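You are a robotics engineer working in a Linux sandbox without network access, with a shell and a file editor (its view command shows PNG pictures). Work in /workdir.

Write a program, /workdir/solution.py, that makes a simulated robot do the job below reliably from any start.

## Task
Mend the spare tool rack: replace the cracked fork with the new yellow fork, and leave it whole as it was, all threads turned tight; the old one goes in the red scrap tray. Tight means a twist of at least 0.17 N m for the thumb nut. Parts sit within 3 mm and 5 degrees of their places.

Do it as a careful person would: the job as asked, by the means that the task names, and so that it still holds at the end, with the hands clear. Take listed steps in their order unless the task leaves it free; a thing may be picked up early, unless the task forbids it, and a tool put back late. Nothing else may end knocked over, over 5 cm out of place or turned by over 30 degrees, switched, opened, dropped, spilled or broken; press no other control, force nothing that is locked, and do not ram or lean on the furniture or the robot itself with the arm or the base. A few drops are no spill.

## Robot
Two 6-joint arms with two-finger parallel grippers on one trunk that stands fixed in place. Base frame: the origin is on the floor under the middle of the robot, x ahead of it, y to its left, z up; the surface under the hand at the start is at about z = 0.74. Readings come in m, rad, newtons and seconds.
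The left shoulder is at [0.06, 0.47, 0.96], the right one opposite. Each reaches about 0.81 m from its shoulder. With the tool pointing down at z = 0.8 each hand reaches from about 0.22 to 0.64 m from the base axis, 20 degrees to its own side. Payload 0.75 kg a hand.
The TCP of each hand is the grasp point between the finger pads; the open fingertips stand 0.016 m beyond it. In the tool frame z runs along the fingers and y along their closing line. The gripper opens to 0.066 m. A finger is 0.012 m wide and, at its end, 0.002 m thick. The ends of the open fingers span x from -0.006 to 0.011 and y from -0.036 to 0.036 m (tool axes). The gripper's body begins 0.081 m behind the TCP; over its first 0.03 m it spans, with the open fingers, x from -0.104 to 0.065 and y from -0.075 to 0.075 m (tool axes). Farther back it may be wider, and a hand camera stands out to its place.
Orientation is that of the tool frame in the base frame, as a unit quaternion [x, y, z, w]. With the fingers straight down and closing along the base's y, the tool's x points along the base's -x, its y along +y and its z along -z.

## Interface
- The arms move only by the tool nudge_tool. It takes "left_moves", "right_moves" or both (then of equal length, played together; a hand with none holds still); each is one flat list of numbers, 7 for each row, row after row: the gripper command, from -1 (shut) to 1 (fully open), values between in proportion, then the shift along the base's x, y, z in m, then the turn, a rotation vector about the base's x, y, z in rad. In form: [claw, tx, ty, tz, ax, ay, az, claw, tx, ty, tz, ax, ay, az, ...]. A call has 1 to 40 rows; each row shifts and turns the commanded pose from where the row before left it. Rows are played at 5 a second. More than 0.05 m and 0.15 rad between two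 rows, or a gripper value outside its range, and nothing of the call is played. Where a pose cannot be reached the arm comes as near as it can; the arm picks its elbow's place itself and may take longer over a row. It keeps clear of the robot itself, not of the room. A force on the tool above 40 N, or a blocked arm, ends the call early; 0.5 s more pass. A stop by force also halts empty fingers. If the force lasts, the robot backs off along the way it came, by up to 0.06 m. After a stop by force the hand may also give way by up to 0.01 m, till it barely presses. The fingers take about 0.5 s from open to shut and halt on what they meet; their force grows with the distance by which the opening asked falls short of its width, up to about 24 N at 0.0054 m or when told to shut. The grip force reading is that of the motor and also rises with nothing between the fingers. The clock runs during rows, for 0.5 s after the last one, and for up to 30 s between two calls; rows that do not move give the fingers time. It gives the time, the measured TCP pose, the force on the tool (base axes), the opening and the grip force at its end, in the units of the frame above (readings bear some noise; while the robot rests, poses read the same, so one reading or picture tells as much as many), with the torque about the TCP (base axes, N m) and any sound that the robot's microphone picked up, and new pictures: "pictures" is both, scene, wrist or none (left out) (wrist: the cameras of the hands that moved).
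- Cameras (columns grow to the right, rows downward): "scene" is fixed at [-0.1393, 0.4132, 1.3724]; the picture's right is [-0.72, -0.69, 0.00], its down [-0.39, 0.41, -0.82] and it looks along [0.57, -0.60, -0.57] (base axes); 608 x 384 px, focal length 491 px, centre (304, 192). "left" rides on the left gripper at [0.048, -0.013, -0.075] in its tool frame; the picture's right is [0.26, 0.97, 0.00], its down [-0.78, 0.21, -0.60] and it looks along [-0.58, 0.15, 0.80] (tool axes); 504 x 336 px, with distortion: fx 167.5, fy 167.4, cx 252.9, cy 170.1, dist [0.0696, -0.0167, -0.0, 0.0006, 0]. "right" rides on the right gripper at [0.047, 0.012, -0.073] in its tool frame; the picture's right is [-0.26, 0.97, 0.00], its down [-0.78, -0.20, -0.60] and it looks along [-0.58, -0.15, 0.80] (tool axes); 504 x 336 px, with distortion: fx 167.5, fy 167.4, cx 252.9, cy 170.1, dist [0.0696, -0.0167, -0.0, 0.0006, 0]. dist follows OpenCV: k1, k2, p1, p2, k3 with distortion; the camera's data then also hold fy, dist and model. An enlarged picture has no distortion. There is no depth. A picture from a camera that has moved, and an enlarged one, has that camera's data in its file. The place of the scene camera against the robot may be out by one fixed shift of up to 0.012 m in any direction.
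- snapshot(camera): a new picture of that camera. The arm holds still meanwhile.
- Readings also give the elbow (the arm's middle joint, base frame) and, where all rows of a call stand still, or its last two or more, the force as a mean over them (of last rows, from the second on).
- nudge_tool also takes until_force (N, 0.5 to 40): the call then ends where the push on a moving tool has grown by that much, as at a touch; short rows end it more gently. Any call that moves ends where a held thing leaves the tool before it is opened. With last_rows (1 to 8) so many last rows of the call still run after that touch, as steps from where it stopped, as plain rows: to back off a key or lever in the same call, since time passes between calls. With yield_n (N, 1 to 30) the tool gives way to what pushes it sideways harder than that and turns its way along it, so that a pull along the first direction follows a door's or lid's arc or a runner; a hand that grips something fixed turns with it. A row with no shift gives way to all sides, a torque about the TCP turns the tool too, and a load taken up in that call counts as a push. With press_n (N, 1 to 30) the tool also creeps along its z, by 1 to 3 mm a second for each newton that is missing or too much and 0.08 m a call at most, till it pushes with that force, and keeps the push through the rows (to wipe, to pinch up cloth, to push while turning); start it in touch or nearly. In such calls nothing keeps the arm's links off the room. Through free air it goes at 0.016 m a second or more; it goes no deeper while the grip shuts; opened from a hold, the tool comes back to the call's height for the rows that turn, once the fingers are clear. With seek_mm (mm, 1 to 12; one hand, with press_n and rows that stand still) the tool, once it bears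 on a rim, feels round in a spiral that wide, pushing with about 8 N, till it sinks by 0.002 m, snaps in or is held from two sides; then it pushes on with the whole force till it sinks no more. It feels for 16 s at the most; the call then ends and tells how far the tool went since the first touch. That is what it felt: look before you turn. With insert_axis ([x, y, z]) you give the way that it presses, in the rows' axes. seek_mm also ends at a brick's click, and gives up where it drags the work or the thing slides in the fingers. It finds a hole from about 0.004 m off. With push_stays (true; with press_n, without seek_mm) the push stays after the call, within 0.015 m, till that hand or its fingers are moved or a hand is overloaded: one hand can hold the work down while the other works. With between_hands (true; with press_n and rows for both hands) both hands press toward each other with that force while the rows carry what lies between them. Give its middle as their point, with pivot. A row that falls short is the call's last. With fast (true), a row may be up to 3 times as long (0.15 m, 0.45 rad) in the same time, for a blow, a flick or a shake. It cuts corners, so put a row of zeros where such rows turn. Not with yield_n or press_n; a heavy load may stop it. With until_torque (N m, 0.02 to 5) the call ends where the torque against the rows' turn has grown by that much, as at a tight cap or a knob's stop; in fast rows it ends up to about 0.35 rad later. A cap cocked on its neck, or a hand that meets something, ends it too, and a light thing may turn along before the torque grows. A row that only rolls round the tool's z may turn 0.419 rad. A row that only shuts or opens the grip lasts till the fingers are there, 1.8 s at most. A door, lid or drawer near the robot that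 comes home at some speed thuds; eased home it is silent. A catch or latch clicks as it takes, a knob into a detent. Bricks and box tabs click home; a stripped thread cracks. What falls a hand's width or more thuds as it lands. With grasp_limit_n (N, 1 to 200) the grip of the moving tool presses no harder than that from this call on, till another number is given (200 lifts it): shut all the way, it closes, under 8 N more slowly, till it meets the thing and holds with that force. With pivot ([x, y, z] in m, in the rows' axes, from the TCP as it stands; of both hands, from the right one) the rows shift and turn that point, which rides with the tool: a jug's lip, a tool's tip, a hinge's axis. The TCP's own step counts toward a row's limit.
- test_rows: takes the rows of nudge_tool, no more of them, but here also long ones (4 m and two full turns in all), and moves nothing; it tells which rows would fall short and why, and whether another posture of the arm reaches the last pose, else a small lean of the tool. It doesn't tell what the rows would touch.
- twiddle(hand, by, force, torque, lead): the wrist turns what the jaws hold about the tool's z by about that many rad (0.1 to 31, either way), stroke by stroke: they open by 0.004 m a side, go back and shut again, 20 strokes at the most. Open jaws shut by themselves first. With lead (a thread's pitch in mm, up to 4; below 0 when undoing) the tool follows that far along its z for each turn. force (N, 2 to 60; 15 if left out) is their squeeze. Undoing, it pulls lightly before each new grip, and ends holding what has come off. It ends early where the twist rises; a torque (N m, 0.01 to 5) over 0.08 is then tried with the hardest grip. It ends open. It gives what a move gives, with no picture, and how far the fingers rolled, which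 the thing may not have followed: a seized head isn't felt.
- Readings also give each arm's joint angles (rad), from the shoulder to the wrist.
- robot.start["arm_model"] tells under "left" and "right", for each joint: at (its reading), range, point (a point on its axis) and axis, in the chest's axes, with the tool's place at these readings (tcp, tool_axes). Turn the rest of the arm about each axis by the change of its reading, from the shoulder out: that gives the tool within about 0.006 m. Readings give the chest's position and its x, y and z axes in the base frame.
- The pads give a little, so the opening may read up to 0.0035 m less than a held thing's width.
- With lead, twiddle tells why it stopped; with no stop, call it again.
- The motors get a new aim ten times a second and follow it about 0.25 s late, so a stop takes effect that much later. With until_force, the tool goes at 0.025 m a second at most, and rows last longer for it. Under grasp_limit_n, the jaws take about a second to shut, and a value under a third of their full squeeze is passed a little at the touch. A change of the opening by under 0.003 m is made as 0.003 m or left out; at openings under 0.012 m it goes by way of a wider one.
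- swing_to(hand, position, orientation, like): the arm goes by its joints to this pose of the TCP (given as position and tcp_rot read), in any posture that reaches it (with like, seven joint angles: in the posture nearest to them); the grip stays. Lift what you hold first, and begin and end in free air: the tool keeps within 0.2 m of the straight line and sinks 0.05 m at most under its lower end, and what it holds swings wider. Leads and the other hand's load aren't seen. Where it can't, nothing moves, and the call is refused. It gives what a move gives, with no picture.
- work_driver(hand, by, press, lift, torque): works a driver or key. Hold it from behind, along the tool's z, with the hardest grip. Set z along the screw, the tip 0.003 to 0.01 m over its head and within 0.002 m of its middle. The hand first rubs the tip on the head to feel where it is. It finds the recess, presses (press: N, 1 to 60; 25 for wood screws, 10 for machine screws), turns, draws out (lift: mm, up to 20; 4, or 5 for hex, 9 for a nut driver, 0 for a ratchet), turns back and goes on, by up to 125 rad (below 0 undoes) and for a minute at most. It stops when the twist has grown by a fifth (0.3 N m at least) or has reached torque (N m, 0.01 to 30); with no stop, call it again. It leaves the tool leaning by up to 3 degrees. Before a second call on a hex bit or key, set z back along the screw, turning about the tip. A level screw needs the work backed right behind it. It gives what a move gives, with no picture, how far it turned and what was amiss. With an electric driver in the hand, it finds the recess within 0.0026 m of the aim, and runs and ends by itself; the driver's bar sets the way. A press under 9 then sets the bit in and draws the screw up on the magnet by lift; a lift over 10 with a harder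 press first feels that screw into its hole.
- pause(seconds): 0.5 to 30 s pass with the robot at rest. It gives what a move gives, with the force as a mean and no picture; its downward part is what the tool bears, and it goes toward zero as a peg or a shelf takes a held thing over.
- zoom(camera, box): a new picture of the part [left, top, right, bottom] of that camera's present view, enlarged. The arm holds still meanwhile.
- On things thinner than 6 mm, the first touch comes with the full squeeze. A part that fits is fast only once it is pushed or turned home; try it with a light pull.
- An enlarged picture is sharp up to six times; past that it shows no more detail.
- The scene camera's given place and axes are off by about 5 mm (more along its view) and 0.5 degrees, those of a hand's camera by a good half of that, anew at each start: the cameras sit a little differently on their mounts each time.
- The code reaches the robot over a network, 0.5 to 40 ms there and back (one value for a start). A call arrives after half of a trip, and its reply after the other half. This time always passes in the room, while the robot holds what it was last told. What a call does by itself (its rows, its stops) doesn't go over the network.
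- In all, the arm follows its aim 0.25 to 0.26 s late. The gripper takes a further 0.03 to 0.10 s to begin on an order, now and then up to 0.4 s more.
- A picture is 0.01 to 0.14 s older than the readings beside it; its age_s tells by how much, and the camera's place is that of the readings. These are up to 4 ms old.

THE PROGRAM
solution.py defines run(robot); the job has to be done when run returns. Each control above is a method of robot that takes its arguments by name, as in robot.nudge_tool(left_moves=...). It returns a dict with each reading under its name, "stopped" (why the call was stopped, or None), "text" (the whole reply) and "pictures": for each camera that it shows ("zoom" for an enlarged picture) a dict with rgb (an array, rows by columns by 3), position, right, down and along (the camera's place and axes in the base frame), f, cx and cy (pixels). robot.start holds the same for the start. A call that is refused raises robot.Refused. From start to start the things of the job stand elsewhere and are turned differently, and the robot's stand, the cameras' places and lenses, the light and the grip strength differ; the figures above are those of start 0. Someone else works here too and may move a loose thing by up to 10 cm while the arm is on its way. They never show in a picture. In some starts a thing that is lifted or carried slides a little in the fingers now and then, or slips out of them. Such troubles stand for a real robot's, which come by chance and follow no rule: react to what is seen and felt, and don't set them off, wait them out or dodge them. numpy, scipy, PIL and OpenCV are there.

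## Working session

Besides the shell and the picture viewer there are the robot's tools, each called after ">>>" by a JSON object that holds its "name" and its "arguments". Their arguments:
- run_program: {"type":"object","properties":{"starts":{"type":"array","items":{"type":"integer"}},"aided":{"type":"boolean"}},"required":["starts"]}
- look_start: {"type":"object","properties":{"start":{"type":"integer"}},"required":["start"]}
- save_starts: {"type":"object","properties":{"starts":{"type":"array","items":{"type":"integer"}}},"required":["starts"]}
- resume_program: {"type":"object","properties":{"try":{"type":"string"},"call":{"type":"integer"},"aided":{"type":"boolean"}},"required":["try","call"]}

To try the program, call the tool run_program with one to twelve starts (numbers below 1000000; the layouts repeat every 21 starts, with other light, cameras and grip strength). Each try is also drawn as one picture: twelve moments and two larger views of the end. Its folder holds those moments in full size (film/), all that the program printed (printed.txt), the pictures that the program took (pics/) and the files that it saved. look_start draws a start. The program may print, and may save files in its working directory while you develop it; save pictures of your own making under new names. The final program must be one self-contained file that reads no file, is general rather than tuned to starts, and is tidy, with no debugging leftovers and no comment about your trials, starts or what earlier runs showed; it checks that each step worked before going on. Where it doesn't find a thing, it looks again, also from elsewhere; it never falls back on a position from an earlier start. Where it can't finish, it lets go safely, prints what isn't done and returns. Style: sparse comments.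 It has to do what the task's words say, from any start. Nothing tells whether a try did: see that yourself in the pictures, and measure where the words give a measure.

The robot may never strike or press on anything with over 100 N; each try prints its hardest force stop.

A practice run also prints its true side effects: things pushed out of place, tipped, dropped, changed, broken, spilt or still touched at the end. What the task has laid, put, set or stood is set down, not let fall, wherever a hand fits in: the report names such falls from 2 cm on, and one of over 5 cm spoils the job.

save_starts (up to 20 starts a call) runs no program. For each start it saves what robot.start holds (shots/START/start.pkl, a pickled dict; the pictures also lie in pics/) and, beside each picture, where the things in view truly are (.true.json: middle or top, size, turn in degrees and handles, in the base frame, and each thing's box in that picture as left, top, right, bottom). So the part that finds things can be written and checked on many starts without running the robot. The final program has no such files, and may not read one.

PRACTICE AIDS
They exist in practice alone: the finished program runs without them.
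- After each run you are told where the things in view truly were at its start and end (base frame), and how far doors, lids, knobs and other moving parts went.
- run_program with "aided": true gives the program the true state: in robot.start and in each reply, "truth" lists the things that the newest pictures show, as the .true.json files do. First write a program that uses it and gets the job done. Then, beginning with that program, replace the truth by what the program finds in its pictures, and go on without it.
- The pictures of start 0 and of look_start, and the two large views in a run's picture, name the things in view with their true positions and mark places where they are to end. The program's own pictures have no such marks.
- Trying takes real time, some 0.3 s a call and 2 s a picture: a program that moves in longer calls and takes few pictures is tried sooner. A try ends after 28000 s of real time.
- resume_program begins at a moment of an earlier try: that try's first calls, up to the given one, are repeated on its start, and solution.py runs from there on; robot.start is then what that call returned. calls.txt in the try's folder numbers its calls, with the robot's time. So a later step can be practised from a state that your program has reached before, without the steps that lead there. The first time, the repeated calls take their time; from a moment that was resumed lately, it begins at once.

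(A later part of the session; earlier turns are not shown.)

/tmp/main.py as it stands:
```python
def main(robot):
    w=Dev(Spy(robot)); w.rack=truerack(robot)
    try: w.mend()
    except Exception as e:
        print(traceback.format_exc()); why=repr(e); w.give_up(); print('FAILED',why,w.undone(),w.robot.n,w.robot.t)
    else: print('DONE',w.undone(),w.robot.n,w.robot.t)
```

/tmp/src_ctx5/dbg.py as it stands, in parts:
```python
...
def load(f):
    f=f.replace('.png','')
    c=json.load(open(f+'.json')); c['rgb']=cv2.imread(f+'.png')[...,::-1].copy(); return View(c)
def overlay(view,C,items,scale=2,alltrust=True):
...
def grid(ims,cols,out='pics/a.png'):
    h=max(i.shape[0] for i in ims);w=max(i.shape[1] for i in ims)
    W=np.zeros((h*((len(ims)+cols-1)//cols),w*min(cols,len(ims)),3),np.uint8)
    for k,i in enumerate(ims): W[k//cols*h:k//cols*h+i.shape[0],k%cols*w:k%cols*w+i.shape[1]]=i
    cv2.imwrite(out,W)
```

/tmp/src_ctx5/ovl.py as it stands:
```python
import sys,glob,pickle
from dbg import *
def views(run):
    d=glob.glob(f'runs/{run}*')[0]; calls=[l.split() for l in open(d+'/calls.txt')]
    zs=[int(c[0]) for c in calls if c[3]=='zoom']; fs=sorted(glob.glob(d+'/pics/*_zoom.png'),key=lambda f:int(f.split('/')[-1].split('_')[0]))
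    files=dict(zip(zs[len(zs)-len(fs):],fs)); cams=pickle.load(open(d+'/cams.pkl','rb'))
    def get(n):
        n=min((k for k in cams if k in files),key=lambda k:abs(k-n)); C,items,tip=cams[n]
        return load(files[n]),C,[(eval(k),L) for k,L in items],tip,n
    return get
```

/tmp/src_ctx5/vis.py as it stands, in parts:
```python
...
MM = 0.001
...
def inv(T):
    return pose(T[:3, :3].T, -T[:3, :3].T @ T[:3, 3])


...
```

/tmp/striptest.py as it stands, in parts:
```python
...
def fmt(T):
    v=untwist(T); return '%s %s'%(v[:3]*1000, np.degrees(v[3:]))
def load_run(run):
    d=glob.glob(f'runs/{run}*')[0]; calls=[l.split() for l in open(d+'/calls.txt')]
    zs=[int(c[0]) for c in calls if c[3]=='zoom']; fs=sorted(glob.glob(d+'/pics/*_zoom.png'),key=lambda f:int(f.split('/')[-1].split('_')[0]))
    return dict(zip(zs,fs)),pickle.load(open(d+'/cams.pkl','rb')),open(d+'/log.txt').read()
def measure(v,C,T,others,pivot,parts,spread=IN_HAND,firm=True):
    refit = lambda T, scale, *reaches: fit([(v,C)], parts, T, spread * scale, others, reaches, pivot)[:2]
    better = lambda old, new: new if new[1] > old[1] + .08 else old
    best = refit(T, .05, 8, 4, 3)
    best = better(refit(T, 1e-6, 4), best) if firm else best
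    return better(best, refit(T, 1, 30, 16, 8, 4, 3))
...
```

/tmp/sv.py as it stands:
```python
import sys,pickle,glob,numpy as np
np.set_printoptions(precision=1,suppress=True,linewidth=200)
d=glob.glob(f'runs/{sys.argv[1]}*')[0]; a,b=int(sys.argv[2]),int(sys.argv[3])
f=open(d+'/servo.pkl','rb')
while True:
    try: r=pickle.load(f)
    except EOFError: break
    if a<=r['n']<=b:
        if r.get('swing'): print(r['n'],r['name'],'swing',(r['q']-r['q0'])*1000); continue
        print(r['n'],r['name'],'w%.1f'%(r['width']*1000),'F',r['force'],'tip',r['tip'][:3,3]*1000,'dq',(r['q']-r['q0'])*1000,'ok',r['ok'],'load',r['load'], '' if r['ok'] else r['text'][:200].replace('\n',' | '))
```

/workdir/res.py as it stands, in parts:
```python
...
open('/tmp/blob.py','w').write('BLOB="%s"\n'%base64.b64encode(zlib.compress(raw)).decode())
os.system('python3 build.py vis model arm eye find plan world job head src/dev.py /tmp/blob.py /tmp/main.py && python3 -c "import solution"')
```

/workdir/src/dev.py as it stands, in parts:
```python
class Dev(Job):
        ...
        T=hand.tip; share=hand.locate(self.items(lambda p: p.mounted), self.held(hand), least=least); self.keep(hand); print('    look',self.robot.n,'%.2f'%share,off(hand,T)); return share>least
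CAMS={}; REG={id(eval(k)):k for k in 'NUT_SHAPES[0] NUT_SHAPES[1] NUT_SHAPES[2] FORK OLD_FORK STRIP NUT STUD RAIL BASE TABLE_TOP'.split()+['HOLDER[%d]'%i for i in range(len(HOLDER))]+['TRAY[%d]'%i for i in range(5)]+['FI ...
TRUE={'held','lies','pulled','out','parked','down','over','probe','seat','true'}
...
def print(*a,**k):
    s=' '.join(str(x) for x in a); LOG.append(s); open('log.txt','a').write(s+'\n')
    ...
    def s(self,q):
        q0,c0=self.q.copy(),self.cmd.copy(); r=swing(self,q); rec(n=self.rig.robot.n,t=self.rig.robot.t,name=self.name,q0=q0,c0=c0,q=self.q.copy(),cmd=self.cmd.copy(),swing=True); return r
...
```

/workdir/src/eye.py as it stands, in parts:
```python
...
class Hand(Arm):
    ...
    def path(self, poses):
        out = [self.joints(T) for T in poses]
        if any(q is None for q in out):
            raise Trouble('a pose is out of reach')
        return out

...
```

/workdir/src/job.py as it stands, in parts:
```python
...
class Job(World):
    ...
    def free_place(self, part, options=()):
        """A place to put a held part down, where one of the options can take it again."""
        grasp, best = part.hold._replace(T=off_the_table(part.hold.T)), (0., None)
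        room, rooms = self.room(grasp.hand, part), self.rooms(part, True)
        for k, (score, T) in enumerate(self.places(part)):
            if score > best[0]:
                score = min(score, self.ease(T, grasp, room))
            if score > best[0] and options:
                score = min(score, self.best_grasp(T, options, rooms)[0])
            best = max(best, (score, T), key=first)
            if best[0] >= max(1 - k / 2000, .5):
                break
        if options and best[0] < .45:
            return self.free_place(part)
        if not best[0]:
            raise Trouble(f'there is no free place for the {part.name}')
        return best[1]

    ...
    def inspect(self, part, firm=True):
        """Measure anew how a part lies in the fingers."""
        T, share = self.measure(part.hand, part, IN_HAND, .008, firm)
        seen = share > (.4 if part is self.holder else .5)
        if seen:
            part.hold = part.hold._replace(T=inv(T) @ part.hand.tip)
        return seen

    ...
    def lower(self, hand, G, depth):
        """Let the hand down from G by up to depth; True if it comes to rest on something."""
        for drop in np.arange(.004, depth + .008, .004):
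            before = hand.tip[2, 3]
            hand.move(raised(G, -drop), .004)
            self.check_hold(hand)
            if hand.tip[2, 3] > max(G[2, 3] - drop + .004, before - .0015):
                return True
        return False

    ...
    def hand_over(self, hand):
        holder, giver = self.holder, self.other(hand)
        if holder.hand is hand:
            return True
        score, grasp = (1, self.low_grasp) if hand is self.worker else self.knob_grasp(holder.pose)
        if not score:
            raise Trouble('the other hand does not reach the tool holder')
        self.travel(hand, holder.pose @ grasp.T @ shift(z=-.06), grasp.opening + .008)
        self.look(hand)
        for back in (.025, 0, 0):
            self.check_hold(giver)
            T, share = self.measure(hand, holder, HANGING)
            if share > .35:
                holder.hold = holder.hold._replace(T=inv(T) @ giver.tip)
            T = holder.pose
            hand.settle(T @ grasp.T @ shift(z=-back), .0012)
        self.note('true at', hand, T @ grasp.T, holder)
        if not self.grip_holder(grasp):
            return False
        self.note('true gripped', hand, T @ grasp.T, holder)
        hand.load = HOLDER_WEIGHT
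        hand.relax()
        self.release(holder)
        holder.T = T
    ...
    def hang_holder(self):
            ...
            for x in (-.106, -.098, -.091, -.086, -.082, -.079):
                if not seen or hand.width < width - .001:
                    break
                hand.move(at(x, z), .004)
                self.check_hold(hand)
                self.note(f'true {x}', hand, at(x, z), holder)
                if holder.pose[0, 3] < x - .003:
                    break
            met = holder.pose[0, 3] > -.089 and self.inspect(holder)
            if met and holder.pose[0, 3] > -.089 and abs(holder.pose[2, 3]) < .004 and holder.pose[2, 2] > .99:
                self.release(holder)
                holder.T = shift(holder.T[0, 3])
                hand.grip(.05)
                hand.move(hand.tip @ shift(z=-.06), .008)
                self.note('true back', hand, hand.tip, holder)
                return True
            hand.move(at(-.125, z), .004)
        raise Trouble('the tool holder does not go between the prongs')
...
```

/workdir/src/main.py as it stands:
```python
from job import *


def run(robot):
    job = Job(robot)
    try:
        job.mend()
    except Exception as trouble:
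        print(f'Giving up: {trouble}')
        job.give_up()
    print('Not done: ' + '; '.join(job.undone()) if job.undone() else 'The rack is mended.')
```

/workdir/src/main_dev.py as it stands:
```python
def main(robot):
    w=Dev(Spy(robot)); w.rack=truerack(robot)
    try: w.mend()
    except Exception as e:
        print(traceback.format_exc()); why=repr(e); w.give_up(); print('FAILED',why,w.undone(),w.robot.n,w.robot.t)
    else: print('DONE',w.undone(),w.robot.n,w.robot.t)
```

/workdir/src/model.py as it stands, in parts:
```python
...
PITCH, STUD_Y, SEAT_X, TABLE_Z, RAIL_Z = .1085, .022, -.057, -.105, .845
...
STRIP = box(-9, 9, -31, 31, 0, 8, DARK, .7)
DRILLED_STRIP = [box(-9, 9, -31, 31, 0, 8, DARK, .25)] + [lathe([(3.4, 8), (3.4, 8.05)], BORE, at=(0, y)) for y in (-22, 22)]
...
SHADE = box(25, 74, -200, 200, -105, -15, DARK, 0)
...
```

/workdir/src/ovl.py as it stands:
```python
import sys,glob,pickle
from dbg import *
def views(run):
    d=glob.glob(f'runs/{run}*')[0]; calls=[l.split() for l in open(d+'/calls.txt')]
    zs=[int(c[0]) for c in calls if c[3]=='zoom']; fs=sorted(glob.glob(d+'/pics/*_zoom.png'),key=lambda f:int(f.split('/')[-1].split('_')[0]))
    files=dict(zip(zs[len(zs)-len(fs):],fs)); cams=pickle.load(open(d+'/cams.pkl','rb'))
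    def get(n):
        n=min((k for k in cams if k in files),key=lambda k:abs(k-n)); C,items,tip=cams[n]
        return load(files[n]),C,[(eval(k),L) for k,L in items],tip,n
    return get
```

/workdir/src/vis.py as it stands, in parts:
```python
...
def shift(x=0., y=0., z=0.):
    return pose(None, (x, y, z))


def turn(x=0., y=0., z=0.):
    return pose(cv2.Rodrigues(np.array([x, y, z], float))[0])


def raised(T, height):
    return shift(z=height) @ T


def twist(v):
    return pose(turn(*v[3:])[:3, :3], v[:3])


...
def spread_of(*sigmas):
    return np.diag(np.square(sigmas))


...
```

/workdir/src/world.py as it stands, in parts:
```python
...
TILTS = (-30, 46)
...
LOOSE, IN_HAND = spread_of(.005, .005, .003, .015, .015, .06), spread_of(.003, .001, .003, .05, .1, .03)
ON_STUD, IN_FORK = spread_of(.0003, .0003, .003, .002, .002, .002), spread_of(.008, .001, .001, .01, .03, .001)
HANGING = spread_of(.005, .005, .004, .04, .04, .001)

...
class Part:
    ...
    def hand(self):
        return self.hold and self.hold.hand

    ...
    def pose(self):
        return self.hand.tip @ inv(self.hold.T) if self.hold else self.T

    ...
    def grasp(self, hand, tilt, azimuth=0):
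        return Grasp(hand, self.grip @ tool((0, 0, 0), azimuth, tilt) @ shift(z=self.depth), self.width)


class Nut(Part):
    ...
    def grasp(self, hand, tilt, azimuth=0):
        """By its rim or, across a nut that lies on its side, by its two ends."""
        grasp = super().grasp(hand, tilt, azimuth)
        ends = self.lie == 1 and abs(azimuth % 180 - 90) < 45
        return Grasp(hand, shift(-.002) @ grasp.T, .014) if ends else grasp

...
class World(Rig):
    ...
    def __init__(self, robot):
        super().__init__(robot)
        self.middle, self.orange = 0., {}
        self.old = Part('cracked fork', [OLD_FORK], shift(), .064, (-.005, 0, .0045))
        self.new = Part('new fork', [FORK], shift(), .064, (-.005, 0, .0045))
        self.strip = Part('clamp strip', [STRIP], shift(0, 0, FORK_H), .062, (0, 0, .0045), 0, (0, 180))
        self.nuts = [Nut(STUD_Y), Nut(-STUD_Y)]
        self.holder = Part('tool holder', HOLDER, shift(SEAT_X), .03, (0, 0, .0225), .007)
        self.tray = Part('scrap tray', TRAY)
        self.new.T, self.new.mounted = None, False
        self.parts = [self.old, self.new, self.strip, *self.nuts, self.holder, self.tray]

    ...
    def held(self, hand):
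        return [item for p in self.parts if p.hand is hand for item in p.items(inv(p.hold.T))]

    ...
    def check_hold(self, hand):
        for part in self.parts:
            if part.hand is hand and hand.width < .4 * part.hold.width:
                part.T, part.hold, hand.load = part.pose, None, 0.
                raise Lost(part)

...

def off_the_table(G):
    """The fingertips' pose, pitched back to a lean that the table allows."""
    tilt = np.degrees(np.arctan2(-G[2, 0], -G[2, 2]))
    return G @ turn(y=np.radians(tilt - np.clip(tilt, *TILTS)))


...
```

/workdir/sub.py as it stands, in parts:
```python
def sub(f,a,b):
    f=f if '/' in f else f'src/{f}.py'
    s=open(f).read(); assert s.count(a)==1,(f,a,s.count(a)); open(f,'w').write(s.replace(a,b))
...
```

View /workdir/pics/a.png

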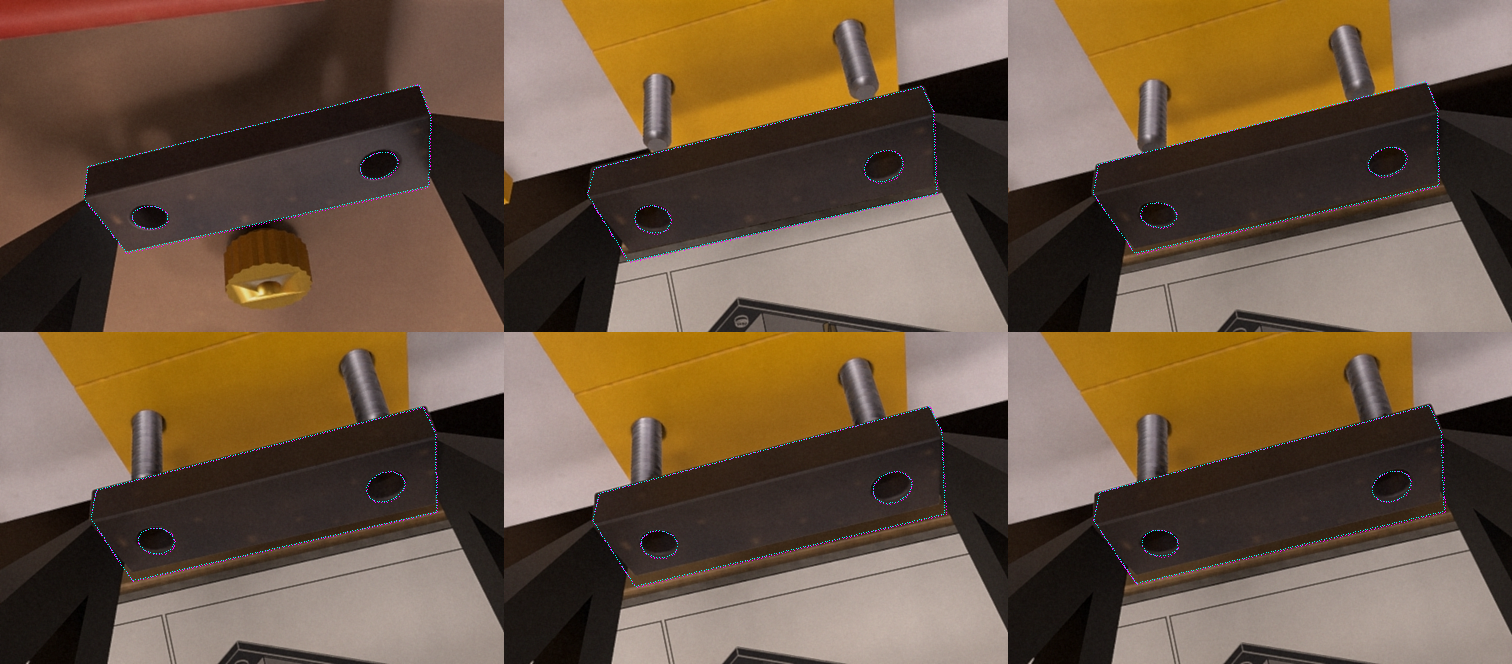

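```bash
cd /workdir; cat > /tmp/striptest2.py <<'E'
import sys; sys.path.insert(0,'/tmp'); sys.path.insert(0,'src')
from striptest import *
SP=spread_of(.003, .001, .003, .03, float(sys.argv[1]), .03)
for d in sorted(glob.glob('runs/049*'))+sorted(glob.glob('runs/045*')):
    if not os.path.exists(d+'/cams.pkl'): continue
    files,cams,log=load_run(d[5:])
    if '=== mount_clamp' not in log: continue
    seg=log.split('=== mount_clamp')[1].split('=== tighten')[0]
    L=seg.split('\n'); held=[i for i,l in enumerate(L) if ' held ' in l]
    if not held: continue
    ms=[(int(re.match(r'\s+measure (\d+)',l).group(1))) for l in L[held[0]-1:] if re.match(r'\s+measure \d+ clamp',l)][:3]
    if 'lies' in seg and len(ms)==3 and '%d '%ms[2] in [l for l in L if ' lies ' in l][0]: ms=ms[:2]
    if any(n not in files for n in ms): print(d,'nofile'); continue
    corr=[float(x) for x in re.findall(r'-?\d+\.\d*',L[held[0]-1].split('strip')[1])][1:]
    ref=None; s=d[5:]
    for n in ms:
        C,items,tip=cams[n]; v=load(files[n]); k0=max(i for i,(k,L) in enumerate(items) if k=='STRIP')
        others=[(eval(k),L) for i,(k,L) in enumerate(items) if i!=k0]+[(SHADE,shift())]
        if ref is None:
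            g=shift(z=.0045); ref=inv(C)@items[k0][1]@g@inv(twist(np.r_[np.array(corr[:3])*MM,np.radians(corr[3:])]))@inv(g)
        T=C@ref; pivot=inv(T)@tip
        G,share=measure(v,C,T,others,pivot,parts,SP,firm=False)
        errs=[np.linalg.norm((inv(G)@measure(v,C,T@shift(a,0,b),others,pivot,parts,SP)[0]@shift())[:3,3])*1000 for a,b in ((.003,0),(-.003,0),(0,.003),(0,-.003))]
        s+=' | %d %.2f %s e%s'%(n,share,fmt(inv(T)@G),np.array(errs))
    print(s)
E
export OMP_NUM_THREADS=1; python3 /tmp/striptest2.py .02 > /tmp/a1.txt 2>&1 & python3 /tmp/striptest2.py .008 > /tmp/a2.txt 2>&1; wait; cat /tmp/a1.txt; echo; cat /tmp/a2.txt
```

```text
runs/049_start128 nofile
runs/049_start129 nofile
049_start130 | 552 0.93 [-0.1 -0.  -0.1] [ 0. -0. -0.] e[0.9 0.1 0.  0.8] | 565 0.72 [-0.1  0.  -0. ] [ 0. -0. -0.] e[0.1 0.5 0.5 0.1] | 583 0.73 [ 0.3 -0.   0.4] [ 0. -0. -0.] e[2.1 1.  1.  1.1]
049_start131 | 476 0.95 [0.6 0.  0.1] [ 0.   0.  -0.1] e[0.6 0.2 0.1 1. ] | 487 0.93 [ 0.6 -0.   0.2] [ 0. -0. -0.] e[0.6 0.1 0.1 0.8]
runs/049_start132 nofile
049_start133 | 723 0.93 [ 2.   0.2 -0.3] [-0.2  0.5  0. ] e[0.9 1.8 0.6 0.5] | 734 0.58 [ 0.1 -0.   0.2] [-0.  0.  0.] e[5.1 3.1 0.8 2.4]
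runs/049_start134 nofile
049_start135 | 729 1.00 [ 0.2 -0.   0.5] [ 0.1 -0.  -0. ] e[2.5 0.6 0.2 0.5] | 741 1.00 [ 0.1 -0.   0.5] [ 0. -0. -0.] e[0.1 0.8 0.7 0.3]
049_start136 | 488 0.97 [0.3 0.  0. ] [-0.  0.  0.] e[0.7 0.2 0.2 0.7]
049_start137 | 597 0.74 [ 0.1 -0.   0.2] [-0.  0. -0.] e[1.  0.1 0.2 0.6] | 609 0.97 [ 0.1 -0.   0.2] [-0.  0. -0.] e[1.2 0.1 0.1 0.8]
runs/049_start138 nofile
049_start142 | 492 0.93 [0.1 0.  0.1] [ 0.  0. -0.] e[0.6 0.  0.1 0.6] | 503 0.94 [ 0.6 -0.  -0.2] [ 0.3 -0.1 -0.4] e[0.9 1.  0.6 1.3]
045_start116 | 496 0.99 [-0.4 -0.1 -0.3] [-0.  0. -0.] e[0.5 0.3 0.3 0.4] | 505 0.89 [-0.1 -0.4 -0.4] [ 0.1 -0.1 -0.3] e[1.3 0.7 0.8 1.4]
045_start117 | 555 0.96 [-0. -0.  0.] [-0.  0.  0.] e[0.7 2.3 1.2 0.2] | 563 0.83 [-0.1 -0.  -0. ] [-0. -0. -0.] e[0.8 1.2 1.2 0.8]
045_start118 | 698 0.85 [0.2 0.  0.4] [ 0.1  0.  -0.1] e[2.6 0.7 1.4 2.5] | 706 1.00 [0.1 0.  0.4] [ 0.1  0.  -0.1] e[0.3 0.7 0.5 0. ]
045_start119 | 515 0.77 [0.4 0.1 0.4] [ 0.1  0.  -0.1] e[2.3 0.2 0.2 0.2] | 523 0.67 [0.3 0.1 0.5] [ 0.2  0.  -0.1] e[0.4 0.1 0.1 0.2]
045_start121 | 403 0.76 [ 0.5 -0.   0.6] [-0.2  0.   0.1] e[0.7 0.2 0.1 0.3] | 411 0.97 [ 0.5 -0.   0.6] [-0.1  0.   0.1] e[0.3 0.3 0.2 0.2]
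045_start122 | 444 0.98 [-0.4 -0.  -0.2] [ 0.   0.  -0.1] e[0.2 1.9 1.2 0.3] | 453 0.83 [-0.2  0.  -0.1] [ 0. -0. -0.] e[1.1 1.4 1.4 0.6]
045_start123 | 729 0.92 [ 0.1 -0.1  0.3] [ 0.2  0.2 -0.2] e[2.7 0.2 0.1 0.4] | 738 0.98 [ 0.1 -0.   0.3] [ 0.1  0.  -0.1] e[0.3 0.3 0.2 0.1] | 757 1.00 [ 0.1 -0.   0.3] [ 0.1  0.  -0.1] e[0.2 0.3 0.2 0.1]
045_start125 | 425 0.94 [1.7 0.2 0.1] [-0.2  0.1  0.3] e[0.9 0.3 0.2 1.5] | 433 0.60 [0.8 0.  0.7] [ 0.1  0.  -0.1] e[2.1 0.3 0.3 1.1]

runs/049_start128 nofile
runs/049_start129 nofile
049_start130 | 552 0.93 [-0.1 -0.  -0.1] [ 0. -0. -0.] e[0.9 0.1 0.  0.8] | 565 0.72 [-0.1  0.  -0. ] [ 0. -0. -0.] e[0.  0.6 0.5 0.1] | 583 0.73 [ 0.3 -0.   0.4] [ 0. -0. -0.] e[2.1 1.  0.9 1.2]
049_start131 | 476 0.95 [0.6 0.  0.1] [ 0.   0.  -0.1] e[0.5 0.2 0.1 0.8] | 487 0.93 [ 0.6 -0.   0.2] [ 0. -0. -0.] e[0.6 0.1 0.1 0.8]
runs/049_start132 nofile
049_start133 | 723 0.93 [ 2.4  0.2 -0.4] [-0.1  0.1  0. ] e[0.5 2.3 1.1 0.4] | 734 0.58 [ 0.1 -0.   0.2] [-0.  0.  0.] e[3.3 3.1 2.3 1.6]
runs/049_start134 nofile
049_start135 | 729 1.00 [ 0.2 -0.   0.5] [ 0.1 -0.  -0. ] e[2.5 0.4 0.2 0.4] | 741 1.00 [ 0.1 -0.   0.5] [ 0. -0. -0.] e[0.1 0.9 0.7 0.3]
049_start136 | 488 0.97 [0.3 0.  0. ] [-0.  0.  0.] e[0.7 0.2 0.2 0.7]
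049_start137 | 597 0.74 [ 0.1 -0.   0.2] [-0.  0. -0.] e[2.8 0.1 0.2 0.8] | 609 0.97 [ 0.1 -0.   0.2] [-0.  0. -0.] e[1.2 0.4 0.1 1. ]
runs/049_start138 nofile
049_start142 | 492 0.93 [0.1 0.  0.1] [ 0.  0. -0.] e[0.6 0.  0.1 0.6] | 503 0.94 [ 0.7 -0.  -0.3] [ 0.2 -0.  -0.2] e[0.7 1.1 0.7 1.1]
045_start116 | 496 0.99 [-0.4 -0.1 -0.3] [-0.  0. -0.] e[0.4 0.4 0.3 0.4] | 505 0.81 [ 0.5 -0.4 -0.8] [ 0.1  0.  -0. ] e[2.7 1.5 6.9 0.7]
045_start117 | 555 0.96 [-0. -0.  0.] [-0.  0.  0.] e[0.9 2.3 1.7 0.4] | 563 0.84 [-0.1 -0.  -0. ] [-0. -0. -0.] e[0.8 1.3 1.2 0.9]
045_start118 | 698 0.85 [0.2 0.  0.4] [ 0.1  0.  -0.1] e[2.6 0.7 0.1 2.6] | 706 1.00 [0.1 0.  0.4] [ 0.1  0.  -0.1] e[0.5 0.6 0.3 0.1]
045_start119 | 515 0.77 [0.4 0.1 0.4] [ 0.1  0.  -0.1] e[2.3 0.2 0.2 0.3] | 523 0.67 [0.3 0.1 0.5] [ 0.2  0.  -0.1] e[1.4 0.1 0.1 0.2]
045_start121 | 403 0.76 [ 0.5 -0.   0.6] [-0.2  0.   0.1] e[2.4 0.1 0.  0.5] | 411 0.97 [ 0.5 -0.   0.6] [-0.1  0.   0.1] e[0.3 0.3 0.2 0.2]
045_start122 | 444 0.98 [-0.4 -0.  -0.2] [ 0.   0.  -0.1] e[0.2 1.9 1.2 0.3] | 453 0.83 [-0.2  0.  -0.1] [ 0. -0. -0.] e[0.8 1.4 1.4 0.5]
045_start123 | 729 0.76 [ 0.1 -0.   0.3] [ 0.1  0.  -0.1] e[0.8 0.1 0.1 0.2] | 738 0.98 [ 0.1 -0.   0.3] [ 0.1  0.  -0.1] e[0.4 0.2 0.1 0.2] | 757 1.00 [ 0.1 -0.   0.3] [ 0.1  0.  -0.1] e[0.4 0.2 0.1 0.2]
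045_start125 | 425 0.92 [1.7 0.2 0.1] [-0.2  0.   0.3] e[1.  0.5 0.3 1.1] | 433 0.60 [0.8 0.  0.7] [ 0.1  0.  -0.1] e[2.1 0.4 0.3 1.1]
```

```bash
cd /workdir; cat > /tmp/st3.py <<'E'
import sys; sys.path.insert(0,'/tmp'); sys.path.insert(0,'src')
from striptest import *
SP=spread_of(.003, .001, .003, .03, .02, .03); ims=[]
for run,ns in (('049_start133',(723,734)),('045_start125',(425,433)),('045_start119',(515,523))):
    files,cams,log=load_run(run)
    for n in ns:
        C,items,tip=cams[n]; v=load(files[n]); k0=max(i for i,(k,L) in enumerate(items) if k=='STRIP')
        others=[(eval(k),L) for i,(k,L) in enumerate(items) if i!=k0]+[(SHADE,shift())]
        T=items[k0][1]; G,share=measure(v,C,T,others,inv(T)@tip,parts,SP,firm=False); print(n,share,fmt(inv(T)@G),[l for l in log.split('\n') if 'measure %d '%n in l])
        ims.append(overlay(v,C,[(m,G) for m,_ in parts],1.))
grid(ims,3)
E
python3 /tmp/st3.py
```

```text
723 1.0 [ 0. -0. -0.] [-0.  0.  0.] ['    measure 723 clamp strip 1.00 [ 0.3 -0.   0.4] [-0.   1.3  0. ]']
734 0.9812734082397003 [ 0.1 -0.  -0.1] [-0.  0. -0.] ['    measure 734 clamp strip 0.97 [ 0.2  0.  -1. ] [-0.1  3.8 -0. ]']
425 0.8371501272264631 [-0.  0.  0.] [ 0.  0. -0.] ['    measure 425 clamp strip 1.00 [1.9 0.2 0. ] [ 0.   3.6 -0.1]']
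433 0.7791563275434243 [ 1.8 -0.6 -3.5] [ 0.1 -0.  -0.1] ['    measure 433 clamp strip 0.96 [-2.5  0.6  3.5] [-0.1 -8.1  0. ]']
515 1.0 [-0.2  0.1 -0. ] [ 0.1 -0.  -0.1] ['    measure 515 clamp strip 1.00 [ 1.1  0.1 -0. ] [0.1 1.8 0. ]']
523 0.7726161369193154 [-0.1  0.  -0.1] [ 0.1  0.  -0.1] ['    measure 523 clamp strip 0.83 [ 0.  0. -0.] [0. 0. 0.]']
```

View /workdir/pics/a.png

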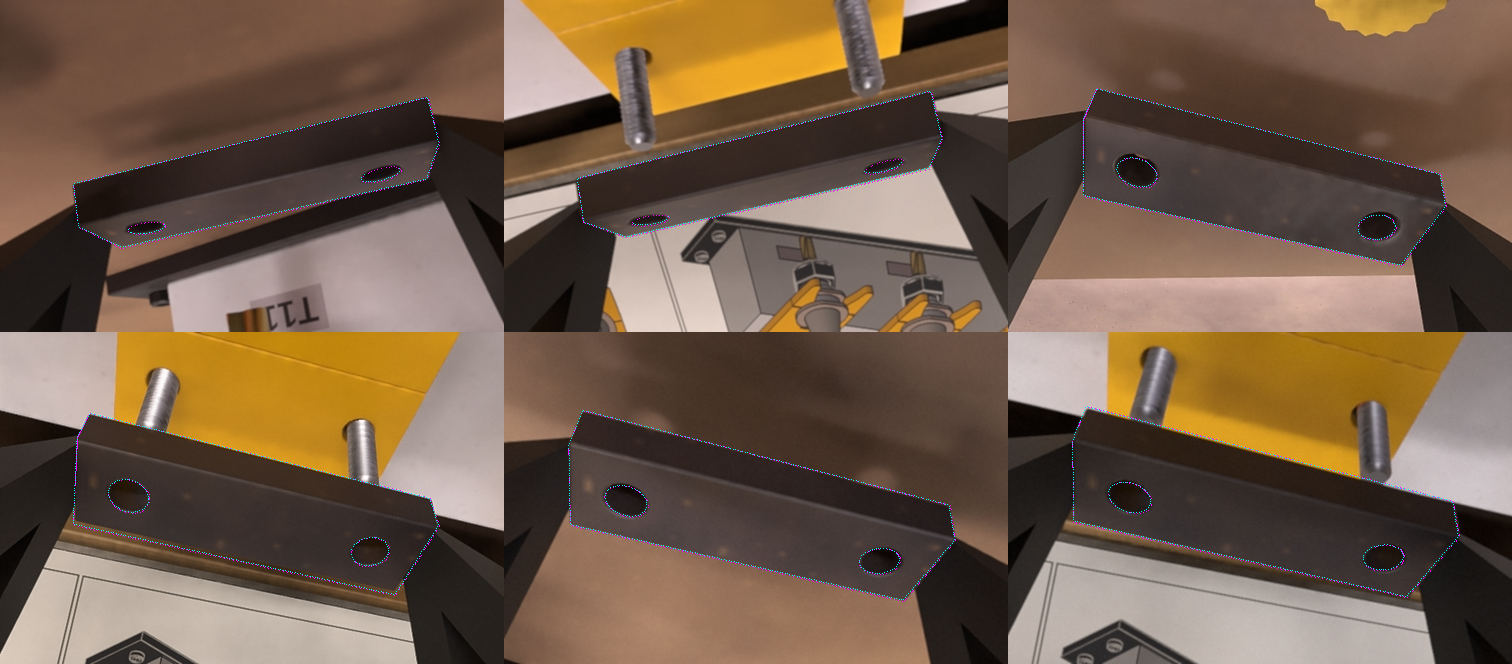

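```bash
cd /workdir; python3 - <<'E'
import sys; sys.path.insert(0,'.')
from sub import *
sub('src/world.py',"Part('clamp strip', [STRIP],","Part('clamp strip', DRILLED_STRIP,")
sub('src/world.py',"HANGING = spread_of(.005, .005, .004, .04, .04, .001)","HANGING, BY_THE_ENDS = spread_of(.005, .005, .004, .04, .04, .001), spread_of(.003, .001, .003, .03, .02, .03)")
sub('src/job.py',"T, share = self.measure(part.hand, part, IN_HAND, .008, firm)","T, share = self.measure(part.hand, part, BY_THE_ENDS if part is self.strip else IN_HAND, .008, firm)")
sub('src/world.py','''def off_the_table(G):
    """The fingertips' pose, pitched back to a lean that the table allows."""
    tilt = np.degrees(np.arctan2(-G[2, 0], -G[2, 2]))
    return G @ turn(y=np.radians(tilt - np.clip(tilt, *TILTS)))''','''def off_the_table(G, table=TABLE_Z):
    """The fingertips' pose, brought to a height and a lean that the table allows."""
    tilt = np.degrees(np.arctan2(-G[2, 0], -G[2, 2]))
    return raised(G, max(table + .002 - G[2, 3], 0)) @ turn(y=np.radians(tilt - np.clip(tilt, *TILTS)))''')
sub('src/job.py',"off_the_table(part.hold.T))","off_the_table(part.hold.T, 0))")
sub('src/job.py','''        for back in (.025, 0, 0):
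            self.check_hold(giver)
            T, share = self.measure(hand, holder, HANGING)
            if share > .35:
                holder.hold = holder.hold._replace(T=inv(T) @ giver.tip)
            T = holder.pose
''','''        # One picture may misjudge the depth, so the hand goes by the median of all that is known.
        places = [(holder.pose @ grasp.T)[:3, 3]]
        for back in (.04, .02, 0, 0):
            self.check_hold(giver)
            T, share = self.measure(hand, holder, HANGING)
            if share > .35:
                places.append((T @ grasp.T)[:3, 3])
                holder.hold = holder.hold._replace(T=inv(shift(*np.median(places, 0) - places[-1]) @ T) @ giver.tip)
            T = holder.pose
''')
sub('src/job.py','''            met = holder.pose[0, 3] > -.089 and self.inspect(holder)
            if met and holder.pose[0, 3] > -.089 and abs(holder.pose[2, 3]) < .004 and holder.pose[2, 2] > .99:''','''            met = holder.pose[0, 3] > -.085 and self.inspect(holder)
            if met and holder.pose[0, 3] > -.085 and abs(holder.pose[2, 3]) < .004 and holder.pose[2, 2] > .995:''')
sub('src/world.py',"(0, 0, .0225), .007)","(0, 0, .023), .008)")
sub('src/dev.py',"+['TRAY[%d]'%i for i in range(5)]","+['TRAY[%d]'%i for i in range(5)]+['DRILLED_STRIP[%d]'%i for i in range(3)]")
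E
d=$(ls -d runs/049*128); grep -n "stopped" -B6 -A6 $d/log.txt | cut -c1-200; d=$(ls -d runs/049*132); grep -n "stopped" -B6 -A6 $d/log.txt | cut -c1-200
```

```text
132-301   821 turned    [-2.1 -2.3 -0.5] [-0.3  0.1 -0.1] w19.4
133-302   823 pulled    [ 0.2 -0.6  6.8] [-0.2  0.   0.2] w19.4 | [  0.  -22.   30.2] [0. 0. 0.] | ['[  1. -22.  37.] yaw -8 tilt 1']
134-304   825 lift      [ 1.  -1.  17.8] [-0.1 -0.2  0.1] w19.4
135-    measure 306 thumb nut 0.92 [-0.7 -0.3 -0.9] [-0.3 -0.   0. ]
136-306   826 held      [ 1.1 -1.1 18.3] [-0.1 -0.2  0.1] w19.4 | [  0.6 -24.1  54.5] [-0.6 -0.2  0.3] | ['[  2. -23.  55.] yaw -8 tilt 1']
137-    measure 312 thumb nut 1.00 [ 0.1  0.9 -1.3] [-1.   0.5  0. ]
138:left hand: stopped in row 6 (left hand): the force on the tool passed its limit at 44 N (the readings are from after the stop); the commanded pose is now the measured one
139-322   860 set True  [ 2.  -0.5 -7.4] [ 0.1 -0.2 -0.1] w19.4
140-    measure 327 thumb nut 1.00 [ 0.1 -0.  -0.1] [ 0. -0. -0.]
141-327   866 lies      [ 2.1 -3.  31.1] [-0.1 -0.2 -0.2] w34.6 | [-162.9  179.4  -98.1] [  0.   -0.  -40.1] | ['[-163.  178.  -98.] yaw -48 tilt 0']
142-=== dismount_clamp call 328 t 866
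143-    look 332 0.80 [0.3 0.2 0.3] [0. 0. 0.]
144-    look 337 0.75 [ 0.3 -0.1 -0.4] [-0.   0.1  0. ]
130-288   783 turned    [-0.5 -0.9 -0.5] [-0.2 -0.1  0.2] w19.4
131-289   784 pulled    [-0.1 -0.7  3.7] [-0.3  0.3 -0. ] w19.4 | [  0.  -22.   30.2] [0. 0. 0.] | ['[  0. -22.  34.] yaw 7 tilt 1']
132-291   786 lift      [-0.5  0.  12. ] [-0.  -0.  -0.1] w19.4
133-    measure 293 thumb nut 0.91 [-0.8  0.5 -1.9] [-0.6 -0.4  0. ]
134-293   787 held      [-0.1  0.3 12.7] [ 0.  -0.2 -0.1] w19.4 | [ -1.1 -22.   45.2] [-0.8 -0.3 -0. ] | ['[ -1. -22.  49.] yaw 7 tilt 1']
135-    measure 299 thumb nut 1.00 [-0.5  0.4 -1. ] [-0.3 -0.2  0. ]
136:right hand: stopped in row 2 (right hand): the force on the tool passed its limit at 40 N (the readings are from after the stop); the commanded pose is now the measured one
137-310   822 set True  [ 3.6  4.5 -7.9] [ 0.9 -0.9  0.1] w19.6
138-    measure 315 thumb nut 1.00 [ 0.7 -2.2 -0.4] [-0.  0.  0.]
139-315   828 lies      [ 2.8  0.6 30.2] [ 0.4 -0.5  0. ] w34.5 | [-162.1 -157.5  -98.4] [ -0.    0.  -39.9] | ['[-160. -159.  -98.] yaw -32 tilt 0']
140-=== dismount_clamp call 316 t 828
141-    look 320 0.79 [-0.   0.6  0.1] [ 0.  0. -0.]
142-    look 325 0.77 [ 0.1 -0.2 -0.2] [-0.   0.2 -0. ]
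```

```bash
cd /workdir; python3 /tmp/sv.py 049_start128 312 324 | cut -c1-200; python3 /tmp/sv.py 049_start132 299 312 | cut -c1-200; grep -h " set " runs/049*/log.txt | awk -F'[][]' '{split($2,a," "); printf "%s ",a[3]}'
```

```text
313 left swing [-2.9 -1.7  0.5  5.3  0.6 -7.3]
314 left w19.4 F [ 2.8 -1.6  4.3] tip [-167.3  178.8  -85. ] dq [ 15.1  49.6  11.4 -56.  -68.9  73.2] ok True load 0.0 
315 left w19.4 F [ 1.8 -0.7  5.6] tip [-167.8  178.6  -88.9] dq [  1.4  12.5   1.3  -4.  -13.5   5.9] ok True load 0.0 
316 left w19.4 F [ 1.5 -0.4  4.7] tip [-168.2  178.5  -92.9] dq [  2.   13.1   0.2  -6.2 -11.3   6.4] ok True load 0.0 
317 left w19.4 F [ 0.5 -2.5  9.4] tip [-167.6  178.8  -96.7] dq [ -4.3  11.9   1.7   0.1 -17.4  -7.1] ok True load 0.0 
318 left w19.4 F [-2.1  3.1 16.4] tip [-167.   179.   -97.7] dq [  1.3   3.8  -0.3 -11.   -3.4  15.3] ok True load 0.0 
319 left w19.4 F [-3.3  3.8 19.6] tip [-166.9  178.9 -101.6] dq [ -1.3  12.8   0.7  -2.6 -15.2   0.2] ok True load 0.0 
320 left w19.4 F [-9.5  8.3 23.2] tip [-166.6  178.7 -104. ] dq [ 0.9  9.4 -2.8 -4.7 -4.8  3.7] ok True load 0.0 
322 left swing [-0.5  1.1 -3.  -1.4  3.7  2.5]
322 left w19.4 F [-4.8  5.3 -0.4] tip [-165.8  178.4 -103.9] dq [ 1.9  0.7 -2.3 -9.6  1.6 10.4] ok False load 0.0 time_s: 859.5 | left_position: [0.3027, 0.2858, 0.7568] | left_tcp_rot: [-0.188, 0.981
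323 left w19.4 F [-3.9  4.7 -1.1] tip [-165.8  178.4 -103.8] dq [ 0.  -0.3  0.   0.1  0.3 -0.1] ok True load 0.0 
324 left w34.6 F [ 0.8 -1.6  1.2] tip [-165.5  177.9 -103.7] dq [-0.5  0.2 -0.6  2.4 -1.5 -4.5] ok True load 0.0 
300 right w19.4 F [1.6 2.6 4.8] tip [-165.3 -160.6  -85.3] dq [ -2.8  54.9   3.   12.9 -62.    4.7] ok True load 0.0 
301 right w19.4 F [2.4 3.6 5.1] tip [-165.9 -161.3  -87.8] dq [ 0.5  6.8  2.2 -1.9 -6.9 -9.7] ok True load 0.0 
302 right w19.4 F [2.4 1.5 4.3] tip [-165.8 -161.6  -92.5] dq [ -2.6  15.6  -0.6   7.6 -12.3 -10.2] ok True load 0.0 
303 right w19.4 F [0.7 1.6 4.7] tip [-165.5 -162.4  -96.2] dq [ -2.8  11.5   1.    3.8 -12.2  -7. ] ok True load 0.0 
304 right w19.4 F [-7.5 -7.5 16.3] tip [-166.2 -162.3  -96.9] dq [ 0.4  1.5  1.8  5.2 -2.9 -4.4] ok True load 0.0 
305 right w19.6 F [-11.1  -9.2  22. ] tip [-165.  -160.7  -98.8] dq [ -0.4   6.7  -0.9   9.6 -13.2  -9.6] ok True load 0.0 
306 right w19.6 F [-14.2 -10.   24. ] tip [-162.6 -158.4 -100.3] dq [  0.4   7.   -3.1   7.2 -15.3 -12.4] ok True load 0.0 
307 right w19.6 F [-5.8 -3.9 26.9] tip [-162.6 -158.1 -101.9] dq [  1.5   3.5   4.1   1.  -13.7  -3.1] ok True load 0.0 
308 right w19.6 F [-15.7 -11.1  33.9] tip [-161.7 -157.2 -104.1] dq [ 0.7 10.  -6.3 -0.3 -2.   6.4] ok True load 0.0 
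310 right swing [ 0.2 -0.1  0.3  0.  -0.2  0.2]
310 right w19.6 F [-2.6 -1.7  0.1] tip [-161.9 -157.3 -104. ] dq [ 0.2 -0.7  0.8  0.  -0.1  0.1] ok False load 0.0 time_s: 822.5 | left_position: [0.2977, 0.1879, 0.9468] | left_tcp_rot: [0.782, 0.579
311 right w19.6 F [-3.7 -3.2 -1.1] tip [-161.9 -157.2 -103.9] dq [ 0.1  0.5 -2.1 -1.5  3.4  1.7] ok True load 0.0 
312 right w34.5 F [-3.7 -3.6 -1.4] tip [-161.3 -157.6 -103.8] dq [-0.9 -0.8  1.  -3.2 -2.4 -0.9] ok True load 0.0 
0.2 -7.9 -7.4 -1.9 0.9 0.6 0.4 0.2 -1. 0.8 -0.8 1.2 0.8 0.2 0.6 -1.7 -1.5 -1.2 -1.6 -4.3 -0.8 -7.9 1. -4.5 -1.2 -1. 0.8 -0.9 -0.8 -0.9 0.2 -1.3 -4.4 -0.7 -0.2 1.1 2.2 3.9 0.1 -2.1 0.7 -0.5 -0.7 -1.3 -1.7 0.2 -0.4 1. -0.3 -1. -5. -1. -0.9 0.3 -1.1 1. 
```

```bash
cd /workdir; cat > /tmp/lowf.py <<'E'
import pickle,glob,numpy as np,re
np.set_printoptions(precision=1,suppress=True,linewidth=200)
for d in sorted(glob.glob('runs/049*')):
    R={}
    f=open(d+'/servo.pkl','rb')
    while True:
        try: r=pickle.load(f)
        except EOFError: break
        if not r.get('swing'): R[r['n']]=r
    free=[];last=[]
    for m in re.finditer(r'^ *(\d+) +\d+ (set|probe)',open(d+'/log.txt').read(),re.M):
        n=int(m.group(1)); n=max(k for k in R if k<=n); seq=[]
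        while n in R and n-1 in R and R[n]['aim'] is not None and R[n]['aim'][1].get('learn',0)==0 and 'slack' not in R[n]['aim'][1]:
            seq.append((R[n]['force'][2],(R[n]['tip'][2,3]-R[n-1]['tip'][2,3])*1000)); n-=1
        seq=seq[::-1]
        free+=[f for (f,dz),(f2,dz2) in zip(seq,seq[1:]) if dz2<-3 and dz<-3]; last+=[s[0] for s in seq[-1:]]
    print(d[5:],'free',np.percentile(free,[5,50,95,100]),'last',np.array(last))
E
python3 /tmp/lowf.py
```

```text
049_start128 free [2.7 4.1 4.8 5.1] last [14.1 32.4 14.6 10.3 14.7 13.5 15.9 16.8 15.4]
049_start129 free [3.2 3.9 4.4 4.5] last [11.2  8.8 16.5 17.9 15.  11.8 15.  14.4 11.8]
049_start130 free [0.9 3.2 4.  4.3] last [13.  10.2 11.7 13.3 19.4 14.3  3.5 18.  21.  17.1 16.5 10.1 17.3]
049_start131 free [1.5 3.9 4.8 4.9] last [14.1 21.1 17.  27.2 13.6 11.1 16.2 11.6]
049_start132 free [3.1 4.2 5.1 5.2] last [11.6 21.5  6.1 16.8 17.9 12.2 15.  15.1]
049_start133 free [1.8 3.5 5.2 6.5] last [16.  15.5 12.  14.  11.4 11.6  8.5  8.1  5.6 13.6]
049_start134 free [2.9 4.5 5.1 5.4] last [24.4 10.6 23.4 14.1 14.7 13.3  9.2 15.4]
049_start135 free [-1.2  3.5  5.3  5.5] last [ 9.6 10.6 13.1  9.3 10.1 14.6 12.5  6.1 12.9]
049_start136 free [2.  4.  4.5 4.7] last [14.2 21.4 12.2 11.3]
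049_start137 free [1.1 3.6 4.5 5.2] last [10.4 15.7 21.9 14.  18.7 13.2 10.9  6.7 15.9]
049_start138 free [2.4 3.8 6.1 6.7] last [ 7.7 13.  11.2 24.  20.  14.2  4.9  5.2 10.6  4.5  4.1  3.5  3.4  2.7  9.7  9.5 14.1 15.9]
049_start142 free [2.8 4.3 5.3 5.3] last [17.2 12.7  9.  11.6  6.4 20.1 19.2 20.  20.9]
```

```bash
cd /workdir; python3 - <<'E'
import sys; sys.path.insert(0,'.')
from sub import *
sub('src/job.py','''            if hand.tip[2, 3] > max(G[2, 3] - drop + .004, before - .0015):
                return True''','''            if hand.tip[2, 3] > before - .0015 and (hand.tip[2, 3] > G[2, 3] - drop + .004 or hand.force[2] > 13):
                return True''')
E
cp src/main_dev.py /tmp/main.py; sh mk.sh; export OMP_NUM_THREADS=1; (timeout 500 python3 src/sim.py 4 | tail -3) & (timeout 500 python3 src/sim.py 16 | tail -3); wait
```

```text
seat_holder  0.8 ['r:thumb', 'meet(-170,0) L0.53 q4 0.8']
discard  0.0 ['r:thumb', 'meet(-170,0) L0.53 q4 0.8']
4 right ok cpu 38 worst 15.5 tighten thumb nut l:new (-127,-20) meet(-170,0) L0.52 q4 0.9 aside(-170,279) L0.30 (-165,-140) (-205,-100) r:clamp (-205,-200) r:cracked (-59,-283) r:new r:clamp r:thumb r:thumb meet(-170,0) L0.53 q4 0.8
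seat_holder  0.7 ['l:thumb', 'meet(-199,-240) L0.59 q4 0.7']
discard  0.0 ['l:thumb', 'meet(-199,-240) L0.59 q4 0.7']
16 left ok cpu 56 worst 4.8 stage new fork l:new (-178,-76) meet(-199,-240) L0.56 q4 0.9 aside(-200,-339) L0.55 (-185,-140) (-165,-180) l:clamp (-205,-200) l:cracked (-59,-283) l:new l:clamp l:thumb l:thumb meet(-199,-240) L0.59 q4 0.7
```

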